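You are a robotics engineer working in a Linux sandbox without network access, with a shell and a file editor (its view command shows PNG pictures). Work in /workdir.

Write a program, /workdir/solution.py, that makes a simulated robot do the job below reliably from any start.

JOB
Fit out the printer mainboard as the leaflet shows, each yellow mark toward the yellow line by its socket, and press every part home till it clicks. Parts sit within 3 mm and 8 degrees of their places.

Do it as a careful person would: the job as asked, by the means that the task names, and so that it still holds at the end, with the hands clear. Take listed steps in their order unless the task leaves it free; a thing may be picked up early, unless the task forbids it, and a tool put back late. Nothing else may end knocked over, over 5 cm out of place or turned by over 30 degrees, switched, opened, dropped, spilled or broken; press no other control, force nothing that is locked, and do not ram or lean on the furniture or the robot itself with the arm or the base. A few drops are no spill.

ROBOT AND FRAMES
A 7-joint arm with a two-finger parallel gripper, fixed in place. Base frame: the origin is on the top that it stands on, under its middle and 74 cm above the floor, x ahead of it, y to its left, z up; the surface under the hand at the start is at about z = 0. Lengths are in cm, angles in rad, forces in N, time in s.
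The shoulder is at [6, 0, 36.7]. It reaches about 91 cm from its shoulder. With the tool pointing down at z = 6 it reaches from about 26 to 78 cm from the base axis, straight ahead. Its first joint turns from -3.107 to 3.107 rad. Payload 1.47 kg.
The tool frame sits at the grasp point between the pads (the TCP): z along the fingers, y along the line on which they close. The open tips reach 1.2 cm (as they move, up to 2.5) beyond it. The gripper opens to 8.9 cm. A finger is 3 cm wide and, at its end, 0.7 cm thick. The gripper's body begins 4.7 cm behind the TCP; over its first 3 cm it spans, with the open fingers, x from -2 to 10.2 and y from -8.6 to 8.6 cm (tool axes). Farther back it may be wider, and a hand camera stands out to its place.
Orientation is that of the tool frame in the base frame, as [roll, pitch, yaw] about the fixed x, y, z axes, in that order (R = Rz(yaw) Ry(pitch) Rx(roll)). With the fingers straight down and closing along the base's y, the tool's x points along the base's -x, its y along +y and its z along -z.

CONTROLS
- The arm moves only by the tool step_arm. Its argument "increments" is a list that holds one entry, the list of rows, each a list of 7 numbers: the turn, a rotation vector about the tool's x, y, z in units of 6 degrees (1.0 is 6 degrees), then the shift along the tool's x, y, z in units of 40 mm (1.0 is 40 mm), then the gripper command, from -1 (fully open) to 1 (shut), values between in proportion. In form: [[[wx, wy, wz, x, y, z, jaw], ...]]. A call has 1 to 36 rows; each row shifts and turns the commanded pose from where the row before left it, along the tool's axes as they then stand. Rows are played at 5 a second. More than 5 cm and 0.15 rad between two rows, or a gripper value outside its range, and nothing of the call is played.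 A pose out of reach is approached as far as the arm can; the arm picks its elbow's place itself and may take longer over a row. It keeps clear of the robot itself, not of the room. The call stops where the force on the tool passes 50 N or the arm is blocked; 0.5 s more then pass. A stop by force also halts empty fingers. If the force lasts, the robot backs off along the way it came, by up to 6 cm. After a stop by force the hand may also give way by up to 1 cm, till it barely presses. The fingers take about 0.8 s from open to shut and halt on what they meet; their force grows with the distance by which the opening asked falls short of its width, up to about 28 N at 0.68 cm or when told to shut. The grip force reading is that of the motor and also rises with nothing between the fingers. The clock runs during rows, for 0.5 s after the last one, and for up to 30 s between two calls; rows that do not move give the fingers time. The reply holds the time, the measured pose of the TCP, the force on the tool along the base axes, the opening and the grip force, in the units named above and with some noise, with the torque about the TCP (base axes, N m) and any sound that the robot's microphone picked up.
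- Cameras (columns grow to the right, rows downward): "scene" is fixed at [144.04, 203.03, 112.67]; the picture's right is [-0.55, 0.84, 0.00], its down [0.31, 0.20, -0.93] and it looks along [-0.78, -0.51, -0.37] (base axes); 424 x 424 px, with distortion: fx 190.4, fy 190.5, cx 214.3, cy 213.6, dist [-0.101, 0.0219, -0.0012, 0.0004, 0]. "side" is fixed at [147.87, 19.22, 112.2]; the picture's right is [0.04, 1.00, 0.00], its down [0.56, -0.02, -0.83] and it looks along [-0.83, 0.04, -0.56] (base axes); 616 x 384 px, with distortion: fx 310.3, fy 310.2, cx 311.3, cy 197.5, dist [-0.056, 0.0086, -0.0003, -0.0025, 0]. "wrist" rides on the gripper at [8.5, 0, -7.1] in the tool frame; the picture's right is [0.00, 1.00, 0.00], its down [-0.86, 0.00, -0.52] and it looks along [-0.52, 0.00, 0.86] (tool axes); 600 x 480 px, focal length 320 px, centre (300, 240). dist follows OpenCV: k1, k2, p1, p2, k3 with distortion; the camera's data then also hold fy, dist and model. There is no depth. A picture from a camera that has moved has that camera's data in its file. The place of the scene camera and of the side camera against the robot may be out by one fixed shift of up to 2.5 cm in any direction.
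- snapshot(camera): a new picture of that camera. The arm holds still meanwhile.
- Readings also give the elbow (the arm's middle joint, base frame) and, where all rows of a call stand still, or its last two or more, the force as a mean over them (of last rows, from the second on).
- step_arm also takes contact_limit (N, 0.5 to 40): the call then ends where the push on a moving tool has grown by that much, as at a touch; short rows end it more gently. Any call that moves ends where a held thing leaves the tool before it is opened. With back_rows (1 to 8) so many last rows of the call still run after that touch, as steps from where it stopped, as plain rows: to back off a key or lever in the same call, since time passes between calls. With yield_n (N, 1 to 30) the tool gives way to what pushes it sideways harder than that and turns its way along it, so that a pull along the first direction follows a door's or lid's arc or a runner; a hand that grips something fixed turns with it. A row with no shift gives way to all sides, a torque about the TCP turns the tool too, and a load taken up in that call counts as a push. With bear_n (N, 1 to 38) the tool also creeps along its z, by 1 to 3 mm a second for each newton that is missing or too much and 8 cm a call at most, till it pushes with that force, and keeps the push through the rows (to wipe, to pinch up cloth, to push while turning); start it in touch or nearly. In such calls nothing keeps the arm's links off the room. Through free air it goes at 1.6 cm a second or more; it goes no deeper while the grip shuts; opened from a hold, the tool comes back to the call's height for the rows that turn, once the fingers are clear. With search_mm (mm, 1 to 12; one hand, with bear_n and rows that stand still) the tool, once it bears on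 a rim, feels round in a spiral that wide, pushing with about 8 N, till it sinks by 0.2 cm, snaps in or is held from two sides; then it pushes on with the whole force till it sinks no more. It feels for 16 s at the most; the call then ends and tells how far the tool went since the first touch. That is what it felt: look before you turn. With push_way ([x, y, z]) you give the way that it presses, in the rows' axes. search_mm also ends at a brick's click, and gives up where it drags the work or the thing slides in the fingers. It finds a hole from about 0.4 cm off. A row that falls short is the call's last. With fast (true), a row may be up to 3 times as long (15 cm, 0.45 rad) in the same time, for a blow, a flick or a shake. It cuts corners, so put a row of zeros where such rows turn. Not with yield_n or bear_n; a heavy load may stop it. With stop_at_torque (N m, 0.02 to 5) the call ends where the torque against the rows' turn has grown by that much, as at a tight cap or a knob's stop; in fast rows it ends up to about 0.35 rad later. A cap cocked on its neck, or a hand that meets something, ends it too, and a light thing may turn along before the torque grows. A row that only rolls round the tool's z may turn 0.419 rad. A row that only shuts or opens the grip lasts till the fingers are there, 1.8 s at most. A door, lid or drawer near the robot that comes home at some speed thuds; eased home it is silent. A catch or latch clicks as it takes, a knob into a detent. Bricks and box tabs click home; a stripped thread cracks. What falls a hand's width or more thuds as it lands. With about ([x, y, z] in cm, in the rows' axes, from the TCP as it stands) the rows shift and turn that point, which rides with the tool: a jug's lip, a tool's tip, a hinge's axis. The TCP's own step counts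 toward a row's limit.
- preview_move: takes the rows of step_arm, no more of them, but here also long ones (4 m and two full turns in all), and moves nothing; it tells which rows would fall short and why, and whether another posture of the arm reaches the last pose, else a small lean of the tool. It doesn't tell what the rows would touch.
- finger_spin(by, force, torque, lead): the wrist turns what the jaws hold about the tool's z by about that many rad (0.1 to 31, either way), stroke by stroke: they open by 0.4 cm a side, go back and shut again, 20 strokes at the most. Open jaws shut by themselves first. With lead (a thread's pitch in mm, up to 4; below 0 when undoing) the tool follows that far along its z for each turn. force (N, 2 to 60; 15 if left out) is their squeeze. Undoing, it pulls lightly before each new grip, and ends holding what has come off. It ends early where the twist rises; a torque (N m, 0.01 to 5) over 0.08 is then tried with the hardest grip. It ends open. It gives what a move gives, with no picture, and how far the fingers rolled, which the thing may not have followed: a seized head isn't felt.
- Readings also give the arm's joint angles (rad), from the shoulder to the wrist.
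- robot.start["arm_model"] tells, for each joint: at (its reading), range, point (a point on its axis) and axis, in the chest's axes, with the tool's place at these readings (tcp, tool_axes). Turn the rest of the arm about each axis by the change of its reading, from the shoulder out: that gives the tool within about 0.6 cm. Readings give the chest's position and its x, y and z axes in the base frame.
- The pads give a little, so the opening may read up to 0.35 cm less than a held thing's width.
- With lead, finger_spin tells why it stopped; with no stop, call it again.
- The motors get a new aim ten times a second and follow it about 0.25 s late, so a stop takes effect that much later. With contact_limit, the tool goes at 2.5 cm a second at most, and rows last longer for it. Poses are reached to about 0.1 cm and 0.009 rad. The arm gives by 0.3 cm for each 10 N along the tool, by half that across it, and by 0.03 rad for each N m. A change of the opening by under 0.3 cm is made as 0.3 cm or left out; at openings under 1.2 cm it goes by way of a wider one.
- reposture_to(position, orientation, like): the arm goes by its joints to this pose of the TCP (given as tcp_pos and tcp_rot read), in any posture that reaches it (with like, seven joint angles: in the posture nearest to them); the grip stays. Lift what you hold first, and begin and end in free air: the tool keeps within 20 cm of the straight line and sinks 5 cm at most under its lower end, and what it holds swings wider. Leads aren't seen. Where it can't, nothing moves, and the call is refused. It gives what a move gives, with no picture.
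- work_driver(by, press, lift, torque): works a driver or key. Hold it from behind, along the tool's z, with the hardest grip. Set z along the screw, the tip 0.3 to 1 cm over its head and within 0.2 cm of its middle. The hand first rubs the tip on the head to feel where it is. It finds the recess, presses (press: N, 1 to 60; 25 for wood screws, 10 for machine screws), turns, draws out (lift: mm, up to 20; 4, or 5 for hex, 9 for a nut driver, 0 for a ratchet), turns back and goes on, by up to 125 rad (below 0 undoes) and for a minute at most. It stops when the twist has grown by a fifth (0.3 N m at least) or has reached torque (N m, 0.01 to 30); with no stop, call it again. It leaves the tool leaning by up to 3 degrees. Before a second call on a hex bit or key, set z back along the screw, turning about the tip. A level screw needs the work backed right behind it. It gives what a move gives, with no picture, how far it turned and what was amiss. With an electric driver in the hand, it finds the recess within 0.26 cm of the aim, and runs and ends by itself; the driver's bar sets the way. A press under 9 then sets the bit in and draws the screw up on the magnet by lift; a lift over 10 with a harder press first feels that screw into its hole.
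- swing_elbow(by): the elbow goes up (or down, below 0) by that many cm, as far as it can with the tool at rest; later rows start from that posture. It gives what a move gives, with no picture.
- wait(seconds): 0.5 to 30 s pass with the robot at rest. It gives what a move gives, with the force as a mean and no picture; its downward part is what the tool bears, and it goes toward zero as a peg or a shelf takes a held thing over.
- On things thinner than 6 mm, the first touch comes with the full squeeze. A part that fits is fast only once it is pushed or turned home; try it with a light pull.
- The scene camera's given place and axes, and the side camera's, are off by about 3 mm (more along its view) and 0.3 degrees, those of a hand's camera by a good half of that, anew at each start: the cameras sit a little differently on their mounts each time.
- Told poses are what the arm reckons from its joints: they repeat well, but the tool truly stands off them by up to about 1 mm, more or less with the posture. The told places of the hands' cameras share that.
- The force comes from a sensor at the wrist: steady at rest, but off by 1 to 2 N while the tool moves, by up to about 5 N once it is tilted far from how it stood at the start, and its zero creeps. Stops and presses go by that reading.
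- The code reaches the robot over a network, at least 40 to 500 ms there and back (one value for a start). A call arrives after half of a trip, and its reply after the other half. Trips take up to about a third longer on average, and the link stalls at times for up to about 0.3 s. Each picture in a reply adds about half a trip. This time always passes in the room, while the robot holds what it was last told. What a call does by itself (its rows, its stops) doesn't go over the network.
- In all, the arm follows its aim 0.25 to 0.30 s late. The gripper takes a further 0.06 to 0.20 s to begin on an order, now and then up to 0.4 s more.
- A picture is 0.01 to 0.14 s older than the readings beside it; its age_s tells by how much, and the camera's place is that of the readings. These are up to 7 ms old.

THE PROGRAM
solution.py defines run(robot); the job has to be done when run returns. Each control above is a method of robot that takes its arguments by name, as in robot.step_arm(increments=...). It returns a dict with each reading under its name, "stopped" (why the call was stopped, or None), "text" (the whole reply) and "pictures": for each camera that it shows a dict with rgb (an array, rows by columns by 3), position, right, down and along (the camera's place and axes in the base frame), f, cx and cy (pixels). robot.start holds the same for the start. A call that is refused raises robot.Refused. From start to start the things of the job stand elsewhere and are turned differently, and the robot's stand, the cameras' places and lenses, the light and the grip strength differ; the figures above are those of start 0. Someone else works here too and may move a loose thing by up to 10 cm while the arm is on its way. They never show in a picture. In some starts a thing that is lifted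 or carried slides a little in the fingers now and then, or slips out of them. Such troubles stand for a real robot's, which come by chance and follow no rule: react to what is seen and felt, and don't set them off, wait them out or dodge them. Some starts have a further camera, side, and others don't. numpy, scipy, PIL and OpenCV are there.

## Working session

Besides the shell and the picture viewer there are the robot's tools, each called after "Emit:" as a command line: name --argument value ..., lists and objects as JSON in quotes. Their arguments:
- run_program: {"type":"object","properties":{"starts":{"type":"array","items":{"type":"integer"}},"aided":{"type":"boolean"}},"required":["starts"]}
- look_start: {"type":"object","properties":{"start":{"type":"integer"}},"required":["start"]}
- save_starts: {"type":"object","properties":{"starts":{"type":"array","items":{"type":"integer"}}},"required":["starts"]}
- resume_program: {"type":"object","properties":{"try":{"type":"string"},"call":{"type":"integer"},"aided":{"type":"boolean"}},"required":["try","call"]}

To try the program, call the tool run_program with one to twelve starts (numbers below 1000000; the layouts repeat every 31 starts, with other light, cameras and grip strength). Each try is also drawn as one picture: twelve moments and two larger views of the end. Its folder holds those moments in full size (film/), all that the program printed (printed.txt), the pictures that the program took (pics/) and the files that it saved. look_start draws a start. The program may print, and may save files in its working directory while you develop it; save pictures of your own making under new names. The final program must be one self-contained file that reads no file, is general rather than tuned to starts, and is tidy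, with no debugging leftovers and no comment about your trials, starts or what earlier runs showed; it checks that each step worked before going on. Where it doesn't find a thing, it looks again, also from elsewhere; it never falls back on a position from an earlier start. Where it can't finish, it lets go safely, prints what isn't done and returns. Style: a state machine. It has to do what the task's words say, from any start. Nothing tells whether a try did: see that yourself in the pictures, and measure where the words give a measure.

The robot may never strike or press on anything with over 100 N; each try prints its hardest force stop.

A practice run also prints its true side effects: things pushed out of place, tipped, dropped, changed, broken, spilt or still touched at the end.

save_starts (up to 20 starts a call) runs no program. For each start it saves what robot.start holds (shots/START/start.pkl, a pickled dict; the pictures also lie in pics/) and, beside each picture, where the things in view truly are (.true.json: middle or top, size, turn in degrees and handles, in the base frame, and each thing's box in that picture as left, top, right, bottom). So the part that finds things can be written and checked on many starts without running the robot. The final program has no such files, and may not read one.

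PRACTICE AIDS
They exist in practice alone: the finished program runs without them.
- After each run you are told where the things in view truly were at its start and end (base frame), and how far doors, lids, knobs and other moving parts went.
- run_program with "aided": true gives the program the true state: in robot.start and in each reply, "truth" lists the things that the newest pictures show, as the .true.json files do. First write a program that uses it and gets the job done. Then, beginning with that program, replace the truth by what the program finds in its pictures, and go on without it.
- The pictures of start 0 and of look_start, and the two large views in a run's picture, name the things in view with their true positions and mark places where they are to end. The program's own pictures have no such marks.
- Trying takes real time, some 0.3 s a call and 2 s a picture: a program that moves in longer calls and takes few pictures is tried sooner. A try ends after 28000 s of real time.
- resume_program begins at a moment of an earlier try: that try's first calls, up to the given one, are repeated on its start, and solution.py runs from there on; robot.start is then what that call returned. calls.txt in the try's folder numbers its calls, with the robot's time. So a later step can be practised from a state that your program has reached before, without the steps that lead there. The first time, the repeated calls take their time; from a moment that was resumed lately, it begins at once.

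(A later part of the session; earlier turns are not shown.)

View /tmp/m.png

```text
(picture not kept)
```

```bash
cd /workdir && ls && wc -l src/*.py dev/*.py && cat src/a_head.py src/b_model.py
```

```text
dev
pics
runs
shots
solution.py
src
start0
    84 src/a_head.py
   255 src/b_model.py
   310 src/c_vision.py
   143 src/d_arm.py
   212 src/e_plan.py
   414 src/f_job.py
    75 dev/ba.py
    30 dev/ba2.py
    47 dev/base.py
     4 dev/build.py
   131 dev/core.py
    35 dev/crops.py
    63 dev/h_log.py
    49 dev/lib.py
    64 dev/mech.py
    12 dev/mont.py
    25 dev/ortho.py
    17 dev/seg.py
     5 dev/show.py
    17 dev/sum.py
  1992 total
"""Fits out the printer mainboard: each part is found, gripped, set into its socket and pressed home.

Lengths are in cm, angles in rad, forces in N. A pose is a 4 x 4 matrix. The kit's frame lies on
the table under the mainboard's middle, x along its long side and y toward the driver sockets.
A part's frame lies in the face that rests on its socket, turned as the kit's once it is fitted.
"""
from dataclasses import dataclass, field
from functools import cached_property, lru_cache
from itertools import product

import cv2
import numpy as np
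from scipy.spatial.transform import Rotation

UP = np.array([0.0, 0.0, 1.0])
SIDES = (1, -1)


# ---------------------------------------------------------------- geometry

def pose(position=(0, 0, 0), turn=(0, 0, 0)):
    """A pose from a position and a rotation vector or matrix."""
    T = np.eye(4)
    T[:3, :3] = turn if np.ndim(turn) == 2 else Rotation.from_rotvec(np.array(turn)).as_matrix()
    T[:3, 3] = position
    return T


def level(x, y, z, yaw=0.0):
    return pose((x, y, z), (0, 0, yaw))


def inverse(T):
    return pose(-T[:3, :3].T @ T[:3, 3], T[:3, :3].T)


def apply(T, points):
    return np.asarray(points) @ T[:3, :3].T + T[:3, 3]


def raised(T, height):
    return pose(T[:3, 3] + height * UP, T[:3, :3])


def twist(T):
    """A pose's position and rotation vector, as six numbers."""
    return np.r_[T[:3, 3], Rotation.from_matrix(T[:3, :3]).as_rotvec()]


def heading(T):
    return np.arctan2(T[1, 0], T[0, 0])


def tilt(T):
    """The angle between a frame's z axis and the upright."""
    return np.arccos(np.clip(T[2, 2], -1, 1))


def distance(A, B):
    return np.linalg.norm(A[:3, 3] - B[:3, 3])


def unit(v):
    return v / np.maximum(np.linalg.norm(v, axis=-1, keepdims=True), 1e-9)


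def wrap(angle):
    return (angle + np.pi) % (2 * np.pi) - np.pi


def circle(count):
    return np.arange(count) * 2 * np.pi / count


def grid(*ticks):
    return np.stack(np.meshgrid(*ticks, indexing="ij"), -1).reshape(-1, len(ticks))


def cells(count):
    """The middles of about that many equal cells between -1 and 1."""
    count = max(1, round(count))
    return (np.arange(count) + 0.5) / count * 2 - 1


# ---------------------------------------------------------------- what the things look like

# Hue and its play in degrees, then the ranges of saturation and of brightness.
PAINTS = {
    "table": (0, 180, 0.00, 0.12, 0.36, 0.85),
    "wood": (42, 11, 0.22, 0.50, 0.40, 1.30),
    "foam": (355, 13, 0.24, 0.52, 0.35, 1.00),
    "board": (3, 7, 0.18, 0.76, 0.25, 0.66),
    "black": (0, 180, 0.00, 0.25, 0.04, 0.36),
    "hole": (0, 180, 0.00, 1.00, 0.00, 0.09),
    "steel": (0, 180, 0.00, 0.16, 0.45, 1.30),
    "yellow": (53, 6, 0.50, 0.90, 0.50, 1.30),
    "gold": (36, 8, 0.50, 0.90, 0.20, 0.80),
    "green": (125, 25, 0.30, 0.90, 0.15, 0.90),
    "orange": (22, 7, 0.52, 0.95, 0.45, 1.30),
    "red": (4, 7, 0.55, 0.90, 0.74, 1.30),
    "blue": (208, 13, 0.22, 0.90, 0.36, 1.20),
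    "fins": (216, 18, 0.22, 0.95, 0.10, 0.78),
    "navy": (227, 12, 0.22, 0.90, 0.20, 0.80),
    "purple": (274, 18, 0.22, 0.85, 0.15, 0.85),
    "teal": (172, 18, 0.20, 0.90, 0.20, 0.85),
}
PAINT = {name: index for index, name in enumerate(PAINTS)}
TABLE_RGB, WOOD_RED, BOARD_RED = np.array([160, 160, 157]), 207, 152


def box(paint, x, y, length, width, foot, top):
    return PAINT[paint], False, (x, y, (foot + top) / 2), (length / 2, width / 2, (top - foot) / 2)


def disc(paint, x, y, width, foot, top):
    return PAINT[paint], True, (x, y, (foot + top) / 2), (width / 2, width / 2, (top - foot) / 2)


class Shape:
    """A rigid thing made of painted boxes and upright cylinders."""

    BEARINGS = unit(np.array([p for p in grid(*[range(-2, 3)] * 3) if abs(p).max() == 2]))

    def __init__(self, blocks, grain=0.1):
        self.blocks = blocks
        self.paint, self.round, self.middle, self.half = (np.array(c) for c in zip(*blocks))
        self.corners = self.middle[:, None] + self.half[:, None] * grid(SIDES, SIDES, SIDES)
        self.low, self.high = self.corners.min((0, 1)), self.corners.max((0, 1))
        self.centre = (self.low + self.high) / 2
        self.radius = np.linalg.norm(self.high - self.centre)
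        self.grain = grain

    @cached_property
    def surface(self):
        """Points all over the outside, each with its normal, its paint and its share of area."""
        patches = []
        for paint, is_round, middle, half in zip(self.paint, self.round, self.middle, self.half):
            ticks = [cells(2 * h / self.grain) for h in half]
            faces = []
            for axis, side in product([2] if is_round else range(3), SIDES):
                spots = grid(*[[side] if i == axis else ticks[i] for i in range(3)])
                area = 4 * half.prod() / half[axis] / len(spots)
                spots = spots[np.hypot(*spots.T[:2]) < (1 if is_round else 2)]
                faces.append((spots, spots * np.eye(3)[axis], area))
            if is_round:
                around, height = grid(circle(round(6.3 * half[0] / self.grain) + 1), ticks[2]).T
                spots = np.column_stack([np.cos(around), np.sin(around), height])
                faces.append((spots, spots * (1, 1, 0), 4 * np.pi * half[0] * half[2] / len(spots)))
            patches += [(middle + half * spots, normals, [paint] * len(spots), [area] * len(spots))
                        for spots, normals, area in faces]
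        points, normals, paints, areas = (np.concatenate(c) for c in zip(*patches))
        off = np.abs((points + 0.005 * normals)[:, None] - self.middle) / self.half
        buried = ((off.max(2) < 1) & (~self.round | (np.hypot(off[..., 0], off[..., 1]) < 1))).any(1)
        return points[~buried], normals[~buried], paints[~buried], areas[~buried]

    @cached_property
    def probes(self):
        """Some surface points, their paints, and the area that each shows from each bearing."""
        points, normals, paints, areas = self.surface
        areas = areas * (paints != PAINT["gold"])
        count = int(300 + 100 * self.radius)
        shares = (np.arange(count) + np.random.default_rng(0).random(count)) / count
        chosen = np.searchsorted(np.cumsum(areas) / areas.sum(), shares)
        points, normals, shown = points[chosen], normals[chosen], []
        for bearing in self.BEARINGS:
            eye = self.centre + 200 * bearing
            unhidden = self.cast(eye, points - eye)[0] > 0.9999
            shown.append(unhidden * np.maximum(normals @ bearing, 0) * areas.sum() / count)
        return points.astype(np.float32), paints[chosen], np.array(shown, np.float32)

    @cached_property
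    def rims(self):
        """Points along the blocks' edges, each with the edge's direction."""
        points, tangents = [], []
        for is_round, middle, half in zip(self.round, self.middle, self.half):
            levels = SIDES if half[2] > 0.03 else (1,)
            if is_round:
                around, height = grid(circle(int(4 + 35 * half[0])), levels).T
                points.append(middle + half * np.column_stack([np.cos(around), np.sin(around), height]))
                tangents.append(np.column_stack([-np.sin(around), np.cos(around), 0 * around]))
                continue
            for axis in np.flatnonzero(half > 0.07):
                ticks = [SIDES, SIDES, levels]
                ticks[axis] = 0.9 * cells(min(2 * half[axis] / (0.1 + self.grain / 2), 40))
                points.append(middle + half * grid(*ticks))
                tangents.append(np.tile(np.eye(3)[axis], (len(points[-1]), 1)))
        return np.vstack(points), np.vstack(tangents)

    def edges(self, eye):
        """The rims, and the cylinders' outlines as they are seen from eye."""
        points, tangents = ([column] for column in self.rims)
        for k in np.flatnonzero(self.round & (self.half[:, 2] > 0.2)):
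            x, y = eye[:2] - self.middle[k, :2]
            spread = np.arccos(self.half[k, 0] / max(np.hypot(x, y), self.half[k, 0]))
            around, height = grid(np.arctan2(y, x) + spread * np.array(SIDES), 0.9 * cells(8)).T
            outline = np.column_stack([np.cos(around), np.sin(around), height])
            points.append(self.middle[k] + self.half[k] * outline)
            tangents.append(np.tile(UP, (len(around), 1)))
        return np.vstack(points), np.vstack(tangents)

    def meet(self, k, eye, rays):
        """After how many of their lengths the rays (x, y and z arrays) meet block k, else inf."""
        middle, half = (self.middle[k] - eye).tolist(), self.half[k].tolist()
        slabs = [(middle[i] / rays[i], half[i] / np.abs(rays[i]))
                 for i in ([2] if self.round[k] else range(3))]
        if self.round[k]:
            flat = rays[0] ** 2 + rays[1] ** 2
            closest = (middle[0] * rays[0] + middle[1] * rays[1]) / flat
            room = half[0] ** 2 - sum((closest * rays[i] - middle[i]) ** 2 for i in (0, 1))
            slabs.append((closest, np.sign(room) * np.sqrt(np.abs(room) / flat)))
        near = np.max([mid - span for mid, span in slabs], 0)
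        far = np.min([mid + span for mid, span in slabs], 0)
        return np.where((near < far) & (near > 0), near, np.inf)

    def cast(self, eye, rays):
        """Where the rays first meet the shape, and which paint they meet."""
        rays = np.ascontiguousarray(rays.T) + 1e-12
        depths = np.array([self.meet(k, eye, rays) for k in range(len(self.paint))])
        return depths.min(0), self.paint[depths.argmin(0)]


WOOD_TOP, BOARD_TOP, FOAM_TOP, SEAT = 1.4, 2.5, 2.43, 3.38


def module(paint, length, width, pins, fittings):
    """A small circuit board on two rows of pins; pins gives one row's x, y, length and width."""
    x, y, dx, dy = pins
    rows = [box("gold", side * x, side * y, dx, dy, -0.6, 0) for side in SIDES]
    rows += [box("black", side * x, side * y, dx + 0.18, dy + 0.18, 0, 0.21) for side in SIDES]
    return Shape([box(paint, 0, 0, length, width, 0.21, 0.37)] + rows + fittings)


def fuse(paint):
    blades = [box("steel", 0, side * 0.46, 0.07, 0.52, -0.55, 0) for side in SIDES]
    return Shape([box(paint, 0, 0, 0.46, 1.8, 0, 1.1), box(paint, 0, 0, 0.56, 1.9, 1.1, 1.3)] + blades)


@dataclass(eq=False)
class Kind:
    name: str
    shape: Shape
    paint: str              # the paint by which it is spotted
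    sockets: list           # x and y on the kit
    foam: tuple             # length and width of the foam pad that it comes in
    crown: tuple            # where to press on it
    turns: int = 1          # in how many ways round it fits
    stands: bool = True     # whether it stands upright on a flat top
    seat: float = SEAT
    stroke: float = 0.6     # how far it sinks from the socket's mouth till it is home


# In the leaflet's order.
KINDS = [
    Kind("relay", Shape([box("orange", 0, 0, 1.53, 1.87, 0, 1.53)] + [
        box("steel", side * 0.5, 0, 0.08, 0.75, -0.55, 0) for side in SIDES]),
        "orange", [(-5.8, 4.4)], (2.38, 2.38), (0, 0, 1.53), turns=2, stroke=0.55),
    Kind("stepper driver", module("steel", 1.51, 2.02, (0.63, 0, 0.07, 1.84), [
        box("yellow", 0, -0.71, 0.83, 0.46, 0.37, 0.54), box("fins", 0, 0.28, 0.93, 1.25, 0.37, 1.54)]),
        "fins", [(-2.4 + 2.8 * k, 4.6) for k in range(5)], (2.38, 2.88), (0, 0.1, 1.54)),
    Kind("radio module", module("teal", 2.79, 1.64, (0, 0.63, 1.4, 0.07), [
        box("steel", -0.4, 0, 1.44, 1.01, 0.37, 0.95), box("yellow", 1.06, 0, 0.62, 1.31, 0.37, 0.39)]),
        "teal", [(7.4, 0)], (2.49, 2.39), (-0.1, 0, 0.95)),
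    Kind("processor module", module("purple", 4.56, 1.78, (0, 0.76, 3.65, 0.07), [
        box("black", 0.49, 0, 1.97, 1.14, 0.37, 1.16), box("steel", -1.96, 0, 0.73, 0.72, 0.37, 0.84),
        box("yellow", -1.96, 0, 0.57, 0.72, 0.84, 0.86)] + [
        box("steel", 0, side * 0.76, 3.8, 0.12, 0.37, 0.39) for side in SIDES]),
        "purple", [(0.2, 0)], (4.78, 2.61), (0.1, 0, 1.16)),
    Kind("blue fuse", fuse("blue"), "blue", [(-5.8, -4.4)], (2.38, 2.38), (0, 0, 1.3),
         turns=2, stands=False, stroke=0.55),
    Kind("red fuse", fuse("red"), "red", [(-5.8, 0)], (2.38, 2.38), (0, 0, 1.3),
         turns=2, stands=False, stroke=0.55),
    Kind("menu wheel", Shape([
        disc("black", 0, 0, 1.8, 0, 1.48), disc("steel", 0, 0, 1.41, 1.48, 1.52),
        disc("hole", 0, 0, 0.7, -0.01, 0)]),
        "black", [(7.8, -4.4)], None, (0, 0, 1.52), turns=24, seat=3.2, stroke=1.0),
    Kind("screen module", module("navy", 5.37, 2.95, (0, 1.02, 1.4, 0.07), [
        box("black", 0, 0.34, 4.94, 2.23, 0.37, 0.9), box("yellow", 0, -1.28, 4.64, 0.33, 0.37, 0.39)]),
        "black", [(0.8, -4.6)], (2.48, 3.15), (0, 0, 0.9)),
    Kind("terminal plug", Shape([
        box("green", 0, 0, 1.18, 1.46, 0, 1.67), box("yellow", -0.44, 0, 0.3, 1.38, 1.67, 1.69)] + [
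        block for y in (0.38, -0.38) for block in (
            disc("steel", 0.14, y, 0.53, 1.67, 1.69), box("black", -0.59, y, 0.02, 0.52, 0.35, 1.0),
            box("steel", 0, 0.85 * y, 0.08, 0.4, -0.55, 0))]),
        "green", [(-9.4, 4.4), (-9.4, 0), (-9.4, -4.4)], (2.38, 2.38), (0, 0, 1.69),
        stands=False, stroke=0.55),
]


def kit_shape():
    """The wooden kit board with the bare mainboard on it."""
    blocks = [box("wood", 0, 1.5, 62, 22, 0, WOOD_TOP), box("table", 0, 0, 22, 14, WOOD_TOP, 1.65),
              box("board", 0, 0, 21.56, 13.55, BOARD_TOP - 0.16, BOARD_TOP),
              box("steel", 7.8, -4.4, 1.25, 1.25, BOARD_TOP, 3.17), disc("steel", 7.8, -4.4, 0.6, 3.17, 4.15)]
    housings = {  # paint, length and width; the yellow line's offset, length and width
        "relay": ("black", 1.74, 1.41, None),
        "stepper driver": ("black", 2.02, 2.52, (0, -1.7, 1.42, 0.42)),
        "radio module": ("black", 2.14, 2.02, (1.91, 0, 0.42, 1.63)),
        "processor module": ("black", 4.43, 2.26, (-2.8, 0, 0.42, 1.82)),
        "blue fuse": ("black", 0.74, 2.05, None),
        "red fuse": ("black", 0.74, 2.05, None),
        "screen module": ("black", 2.14, 2.77, (0, -1.86, 4.43, 0.42)),
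        "terminal plug": ("green", 1.21, 1.71, (-1.06, 0, 0.42, 1.42))}
    for kind in KINDS:
        for x, y in kind.sockets if kind.name in housings else ():
            paint, length, width, line = housings[kind.name]
            blocks.append(box(paint, x, y, length, width, BOARD_TOP, SEAT))
            if line:
                blocks.append(box("yellow", x + line[0], y + line[1], *line[2:], BOARD_TOP, 2.51))
            if kind.name == "stepper driver":
                blocks.append(disc("steel", x + 1.355, 2.7, 0.43, BOARD_TOP, 2.77))
    for a, b in product(SIDES, SIDES):
        blocks += [disc("steel", a * 10.33, b * 6.33, 0.45, BOARD_TOP, 2.67),
                   box("wood", a * 11.55, b * 6.65, 0.7, 2.5, WOOD_TOP, BOARD_TOP),
                   box("wood", a * 10.3, b * 7.55, 1.8, 0.7, WOOD_TOP, BOARD_TOP)]
    return Shape(blocks, grain=0.4)


KIT = kit_shape()


@lru_cache(None)
def foam_shape(kind):
    return Shape([box("foam", 0, 0, *kind.foam, WOOD_TOP - FOAM_TOP, 0)])


def fingertip(opening):
    """How far the fingers reach beyond the TCP."""
    return np.sqrt(5.3 ** 2 - (opening / 2 - 1) ** 2) - 2.75


def hand_shape(opening):
    """The fingers and their knuckles in the tool frame, as far as they hide things."""
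    tip, inner = fingertip(opening), opening / 2
    return Shape([block for side in SIDES for block in (
        box("black", 0, side * (inner + 0.55), 3, 1.2, tip - 5, tip),
        box("black", 0, side * (inner + 1.3), 3.4, 2.4, tip - 8, tip - 3.8),
        box("black", 0, side * (inner + 2.2), 3.4, 4.2, tip - 9, tip - 5.4))])
```

```bash
cd /workdir && cat src/c_vision.py
```

```text
# ---------------------------------------------------------------- seeing

def likeness_table():
    """How like each paint (0 to 1) every colour of a 64 x 64 x 64 cube is."""
    rgb = (grid(*[np.arange(64)] * 3) + 0.5) * 5 / 255
    hue, saturation, value = cv2.cvtColor(rgb[None].astype(np.float32), cv2.COLOR_RGB2HSV)[0].T
    table = []
    for own, play, pale, rich, dark, light in PAINTS.values():
        misfit = (((hue - own + 180) % 360 - 180) / (play + 0.5 / (saturation * value + 0.01))) ** 4
        misfit *= play < 180
        misfit += ((saturation - saturation.clip(pale, rich)) / (0.05 + 0.012 / value)) ** 2
        misfit += (np.log(value / value.clip(dark, light)) / 0.15) ** 2
        table.append(np.exp(-misfit / 2))
    return np.array(table, np.float32)


LIKENESS = likeness_table()


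def sample(image, pixels):
    x, y = np.moveaxis(pixels.astype(np.float32), -1, 0)
    return cv2.remap(image, x, y, cv2.INTER_LINEAR, borderMode=cv2.BORDER_REPLICATE)


def colour_code(rgb):
    return np.minimum(rgb // 5, 63).astype(np.int32) @ np.array([4096, 64, 1], np.int32)


class View:
    """A picture from the wrist camera. A scene is a list of shapes with their poses."""

    def __init__(self, picture, mount, hand):
        self.rgb = cv2.GaussianBlur(np.asarray(picture["rgb"], np.float32), (0, 0), 0.7)
        axes = np.column_stack([picture[name] for name in ("right", "down", "along")])
        self.told = pose(picture["position"], Rotation.from_matrix(axes).as_matrix())
        self.camera = self.told @ mount
        self.focal = picture["f"]
        self.centre = np.array([picture["cx"], picture["cy"]]) - 0.5
        self.size = np.array(self.rgb.shape[1::-1])
        self.hand = hand

    def project(self, points):
        """Pixels and depths of points given in the camera's frame."""
        depth = np.maximum(points[..., 2], 0.1)
        return points[..., :2] / depth[..., None] * self.focal + self.centre, depth

    def rays(self, pixels):
        """In the camera's frame, each with a depth of one."""
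        return np.insert((pixels - self.centre) / self.focal, 2, 1, axis=-1)

    def render(self, scene):
        """The depth and the paint that the scene, on its table, gives each pixel."""
        rays = self.rays(np.dstack(np.meshgrid(*map(np.arange, self.size)))).astype(np.float32)
        depth = self.camera[2, 3] / np.maximum(rays @ -self.camera[2, :3], 0.01)
        paint = np.full(depth.shape, PAINT["table"])
        for shape, T in scene:
            seen = inverse(self.camera) @ T
            eye = inverse(seen)[:3, 3]
            pixels = self.project(apply(seen, shape.corners))[0].clip(-1, self.size).astype(int)
            for k, (low, high) in enumerate(zip(pixels.min(1).clip(0), pixels.max(1) + 1)):
                window = np.s_[low[1]:high[1], low[0]:high[0]]
                met = shape.meet(k, eye, np.moveaxis(rays[window] @ seen[:3, :3], -1, 0) + 1e-12)
                paint[window][met < depth[window]] = shape.paint[k]
                depth[window] = np.minimum(depth[window], met)
        return depth, paint

    def greying(self):
        """The gains for red, green and blue that make the table top a middle grey."""
        rgb = self.rgb[::4, ::4].reshape(-1, 3)
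        gains = np.ones(3)
        for most in (0.3, 0.15, 0.1):
            grey = (np.ptp(rgb * gains, axis=1) < most * rgb.max(1)) & (rgb.min(1) > 70) & (rgb.max(1) < 252)
            if grey.any():
                gains = TABLE_RGB / np.median(rgb[grey], 0)
        return gains

    def balance(self, scene):
        """Takes exposure and soft shadows out, going by the wood and the board."""
        paint = self.render(scene + [self.hand])[1]
        red, blue = self.rgb[..., 0], self.rgb[..., 2]
        wood, board = ((red > 1.2 * blue + 10) & (paint == PAINT[name]) for name in ("wood", "board"))
        due, seen = WOOD_RED * wood + BOARD_RED * board, red * (wood | board)
        overall = (due.mean() + 0.5) / (seen.mean() + 0.5)
        due, seen = (cv2.blur(cv2.blur(image.astype(np.float32), (81, 81)), (81, 81)) + 10
                     for image in (due, overall * seen))
        self.rgb *= overall * (due / seen).clip(0.75, 1.4)[..., None]

    def expect(self, scene):
        """Notes how well the known scene accounts for each pixel."""
        self.scene = scene + [self.hand]
        self.depth, paint = self.render(self.scene)
        self.code = colour_code(self.rgb)
        self.known = LIKENESS[paint, self.code]

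    def spots(self, paint, height, least, most):
        """The middles of unexplained patches of a paint, with areas between least and most.

        A patch is taken to lie that high over what is behind it.
        """
        patches = (LIKENESS[PAINT[paint]][self.code] - self.known > 0.4).astype(np.uint8)
        patches = cv2.morphologyEx(patches, cv2.MORPH_OPEN, np.ones((3, 3)))
        patches = cv2.morphologyEx(patches, cv2.MORPH_CLOSE, np.ones((5, 5)))
        stats, middles = cv2.connectedComponentsWithStats(patches)[2:]
        spots = []
        for count, (x, y) in zip(stats[1:, cv2.CC_STAT_AREA], middles[1:]):
            ray = self.camera[:3, :3] @ self.rays(np.array([x, y]))
            depth = self.depth[int(y), int(x)] + height / min(ray[2], -0.01)
            area = count * (depth / self.focal) ** 2
            if least < area < most and depth < 120:
                spots.append((area, self.camera[:3, 3] + depth * ray))
        return spots

    def evidence(self, shape, turns, places):
        """For many poses of a shape, the areas that it newly explains, that match, and that show."""
        points, paints, shown = shape.probes
        R, eye = self.camera[:3, :3], self.camera[:3, 3]
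        bearing = np.einsum("ni,nij->nj", eye - places, turns)
        seen = (R.T @ turns).astype(np.float32) @ points.T + ((places - eye) @ R).astype(np.float32)[..., None]
        depth = np.maximum(seen[:, 2], 0.1)
        x, y = ((seen[:, i] / depth * self.focal + float(self.centre[i] + 0.5)).astype(np.int32) for i in (0, 1))
        inside = (x >= 0) & (x < self.size[0]) & (y >= 0) & (y < self.size[1])
        pixel = (y * self.size[0] + x) * inside
        area = shown[(bearing @ Shape.BEARINGS.T).argmax(1)] * (inside & (depth < self.depth.take(pixel) + 0.25))
        like = LIKENESS.take(paints * LIKENESS.shape[1] + self.code.take(pixel))
        return (area * (like - self.known.take(pixel))).sum(1), (area * like).sum(1), area.sum(1)

    def outline(self, shape, T):
        """The shape's visible edges between two paints: points, directions, and the paints."""
        seen = inverse(self.camera) @ T
        points, tangents = shape.edges(inverse(seen)[:3, 3])
        at, own = self.project(apply(seen, points))
        inside = ((at > 4) & (at < self.size - 5)).all(1)
        points, tangents, at, own = points[inside], tangents[inside], at[inside], own[inside]
        across = unit(self.project(apply(seen, points + 0.01 * tangents))[0] - at)[:, ::-1] * SIDES
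        rays = self.rays(np.vstack([at + step * across for step in (-0.1, 0.1, -1.8, 1.8)]))
        depth, paint = np.full(len(rays), np.inf), np.full(len(rays), PAINT["table"])
        for other, place in self.scene + [(shape, T)]:
            camera = inverse(place) @ self.camera
            local, towards = rays @ camera[:3, :3].T, other.centre - camera[:3, 3]
            near = np.flatnonzero(towards @ towards - (unit(local) @ towards) ** 2 < other.radius ** 2)
            met, painted = other.cast(camera[:3, 3], local[near])
            first = met < depth[near]
            depth[near[first]], paint[near[first]] = met[first], painted[first]
        depth, paint = depth.reshape(4, -1), paint.reshape(4, -1)
        keep = (np.abs(depth[:2].min(0) - own) < 0.06) & (paint[0] != paint[1]) & (paint[:2] == paint[2:]).all(0)
        return points[keep], tangents[keep], paint[:2, keep]

    def trace(self, outline, T, reach):
        """Seeks each point of an outline within reach pixels: where it is, its normal, its weight."""
        points, tangents, paint = outline
        seen = inverse(self.camera) @ T
        at = self.project(apply(seen, points))[0]
        along = unit(self.project(apply(seen, points + 0.01 * tangents))[0] - at)
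        across = along[:, ::-1] * SIDES
        steps = np.arange(-reach - 2, reach + 2.1, 0.5)
        line = at[:, None] + steps[:, None] * across[:, None]
        colour = sum(sample(self.rgb, line + step * along[:, None]) for step in (-1, 0, 1)) / 3
        before, after = LIKENESS[paint[..., None], colour_code(colour)]
        slope = np.linalg.norm(colour[:, 4:-2] - colour[:, 2:-4], axis=2)
        left, peak, right = slope[:, :-2], slope[:, 1:-1], slope[:, 2:]
        suits = (0.2 + before[:, :-8]) * (0.2 + after[:, 8:]) * peak / (peak + 15)
        suits *= (peak >= left) & (peak > right) & (peak > 5)
        best = np.arange(len(at)), (suits * np.exp(-(steps[4:-4] / reach) ** 2)).argmax(1)
        bend = np.maximum(2 * peak[best] - left[best] - right[best], 1e-3)
        shift = steps[4:-4][best[1]] + (0.25 * (right[best] - left[best]) / bend).clip(-0.5, 0.5)
        return at + shift[:, None] * across, across, suits[best]


def solve(misses, weights, start, play, reach):
    """The values near start, and within about play of zero, at which the edges' misses are least."""
    now = misses(start)
    slopes = np.column_stack([(misses(start + 1e-5 * e) - now) / 1e-5 for e in np.eye(len(start))])
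    step = np.zeros(len(start))
    for _ in range(6):
        trust = weights / (1 + ((now + slopes @ step) / max(0.5, reach / 5)) ** 2) / max(2, reach / 2) ** 2
        step = -np.linalg.solve(slopes.T * trust @ slopes + np.diag(play ** -2.0),
                                slopes.T @ (trust * now) + start / play ** 2)
    return start + step, now + slopes @ step


def fit(shape, guess, views, play, reaches=(6, 4, 3, 2), mount_play=()):
    """Lays a shape's edges on those in the views.

    play is how far it may shift along and turn about its own axes. Returns its pose and the share
    of its edges that were found. With mount_play the views' cameras are corrected as well.
    """
    play = np.r_[play, mount_play]
    values, share = np.zeros(len(play)), 0.0

    def placed(v):
        return guess @ pose(v[:3], v[3:6])

    def camera(view, v):
        return view.told @ pose(v[6:9], v[9:]) if mount_play else view.camera

    def misses(v):
        return np.concatenate([
            ((view.project(apply(inverse(camera(view, v)) @ placed(v), points))[0] - found) * across).sum(1)
            for view, points, found, across, _ in traces])

    for reach in reaches:
        outlines = [(view, view.outline(shape, placed(values))) for view in views]
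        traces = [(view, outline[0], *view.trace(outline, placed(values), reach))
                  for view, outline in outlines if len(outline[0]) > 4]
        if not traces:
            return guess, 0.0
        weights = np.concatenate([trace[-1] for trace in traces])
        values, left = solve(misses, weights, values, play, reach)
        share = np.mean((np.abs(left) < 1.2) & (weights > 0.1))
        for view in views:
            view.camera = camera(view, values)
    return placed(values), share


def search(shape, guesses, views, shift, turn, axes=np.eye(3), count=4):
    """The few poses near the guesses for which the colours speak most, the best first.

    shift and turn give the first scatter along and about the axes; it narrows round by round.
    """
    random = np.random.default_rng(0)
    turns, places = np.array([T[:3, :3] for T in guesses]), np.array([apply(T, shape.centre) for T in guesses])
    for scale, keep in zip(0.72 ** np.arange(9), (60, 40, 30, 20, 14, 10, 8, 6, count)):
        brood = int(np.clip(1500 / len(turns), 6, 60))
        noise = scale * random.normal(size=(len(turns), brood, 6))
        noise[:, 0] = 0
        noise = noise.reshape(-1, 6)
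        turns = Rotation.from_rotvec(noise[:, 3:] * turn @ axes.T).as_matrix() @ turns.repeat(brood, 0)
        places = places.repeat(brood, 0) + noise[:, :3] * shift @ axes.T
        gain = sum(view.evidence(shape, turns, places - turns @ shape.centre)[0] for view in views)
        best = gain.reshape(-1, brood).argmax(1) + np.arange(0, len(gain), brood)
        best = best[np.argsort(-gain[best])[:keep]]
        turns, places = turns[best], places[best]
    return [pose(place - R @ shape.centre, R) for R, place in zip(turns, places)]


@dataclass
class Sighting:
    place: np.ndarray
    edges: float            # share of the edges that were found
    colours: float          # share of the area whose colours match
    gain: float             # area that only this thing explains

    @property
    def sure(self):
        return self.edges > 0.6 and self.colours > 0.3 and self.gain > 0.2

    @property
    def merit(self):
        return self.gain * self.edges


def sight(shape, guess, views, play, reaches=(6, 4, 3, 2)):
    """Fits a shape to the views and tells how well it suits them."""
    T, edges = fit(shape, guess, views, play, reaches)
    gain, match, area = sum(np.ravel(view.evidence(shape, T[None, :3, :3], T[None, :3, 3])) for view in views)
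    return Sighting(T, edges, match / max(area, 0.3), gain)


def merged(spots, apart=1.2):
    """The spots' points, the largest first, without those that lie beside a larger one."""
    points = []
    for _, point in sorted(spots, key=lambda spot: -spot[0]):
        if all(np.linalg.norm(point - other) > apart for other in points):
            points.append(point)
    return points


def find_kit(view):
    """The likeliest pose of the kit in a view from high up, if there is one."""
    view.expect([])
    guesses = [level(x, y, 0, yaw) for x, y, _ in merged(view.spots("board", BOARD_TOP, 40, 600))[:4]
               for yaw in circle(16)]
    if not guesses:
        return None
    sightings = [sight(KIT, guess, [view], (1, 1, 0.2, 0.003, 0.003, 0.05))
                 for guess in search(KIT, guesses, [view], (2, 2, 0), (0, 0, 0.15))]
    return max(sightings, key=lambda sighting: sighting.merit)


def find_packed(kind, views):
    """The poses of the parts of one kind that stand in their foam pads."""
    packed = Shape(kind.shape.blocks + foam_shape(kind).blocks)
    spots = merged([spot for view in views for spot in view.spots(kind.paint, 1.8, 0.2, 22)])
    sightings, places = [], []
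    for x, y, _ in spots[:12]:
        guesses = [level(x, y, FOAM_TOP, yaw) for yaw in circle(12)]
        sightings += [sight(packed, guess, views, (0.3, 0.3, 0.03, 0.003, 0.003, 0.1), (4, 2))
                      for guess in search(packed, guesses, views, (0.5, 0.5, 0), (0, 0, 0.2), count=2)]
    for sighting in sorted(sightings, key=lambda sighting: -sighting.merit):
        if sighting.sure and all(distance(sighting.place, place) > 2 for place in places):
            places.append(sighting.place)
    return places[:len(kind.sockets)]


LYING = [pose(turn=np.pi / 2 * np.array(axis)) for axis in ((0, 1, 0), (0, -1, 0), (1, 0, 0), (-1, 0, 0))]


def find_loose(shape, point, views):
    """The likeliest pose of a shape that lies near a point, any way up."""
    faces = [np.eye(4), pose(turn=(np.pi, 0, 0))] + LYING
    turns = [level(0, 0, 0, yaw) @ face for yaw in circle(18) for face in faces]
    turns += [pose(turn=R) for R in Rotation.random(140, random_state=0).as_matrix()]
    for shift, turn in ((0.5, 0.15), (0.2, 0.25)):
        guesses = [pose(point) @ T @ pose(-shape.centre) for T in turns]
        found = search(shape, guesses, views, shift, turn, count=6)
        point = apply(found[0], shape.centre)
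    sightings = [sight(shape, guess, views, (0.3, 0.3, 0.3, 0.2, 0.2, 0.2)) for guess in found]
    return max(sightings, key=lambda sighting: sighting.merit)
```

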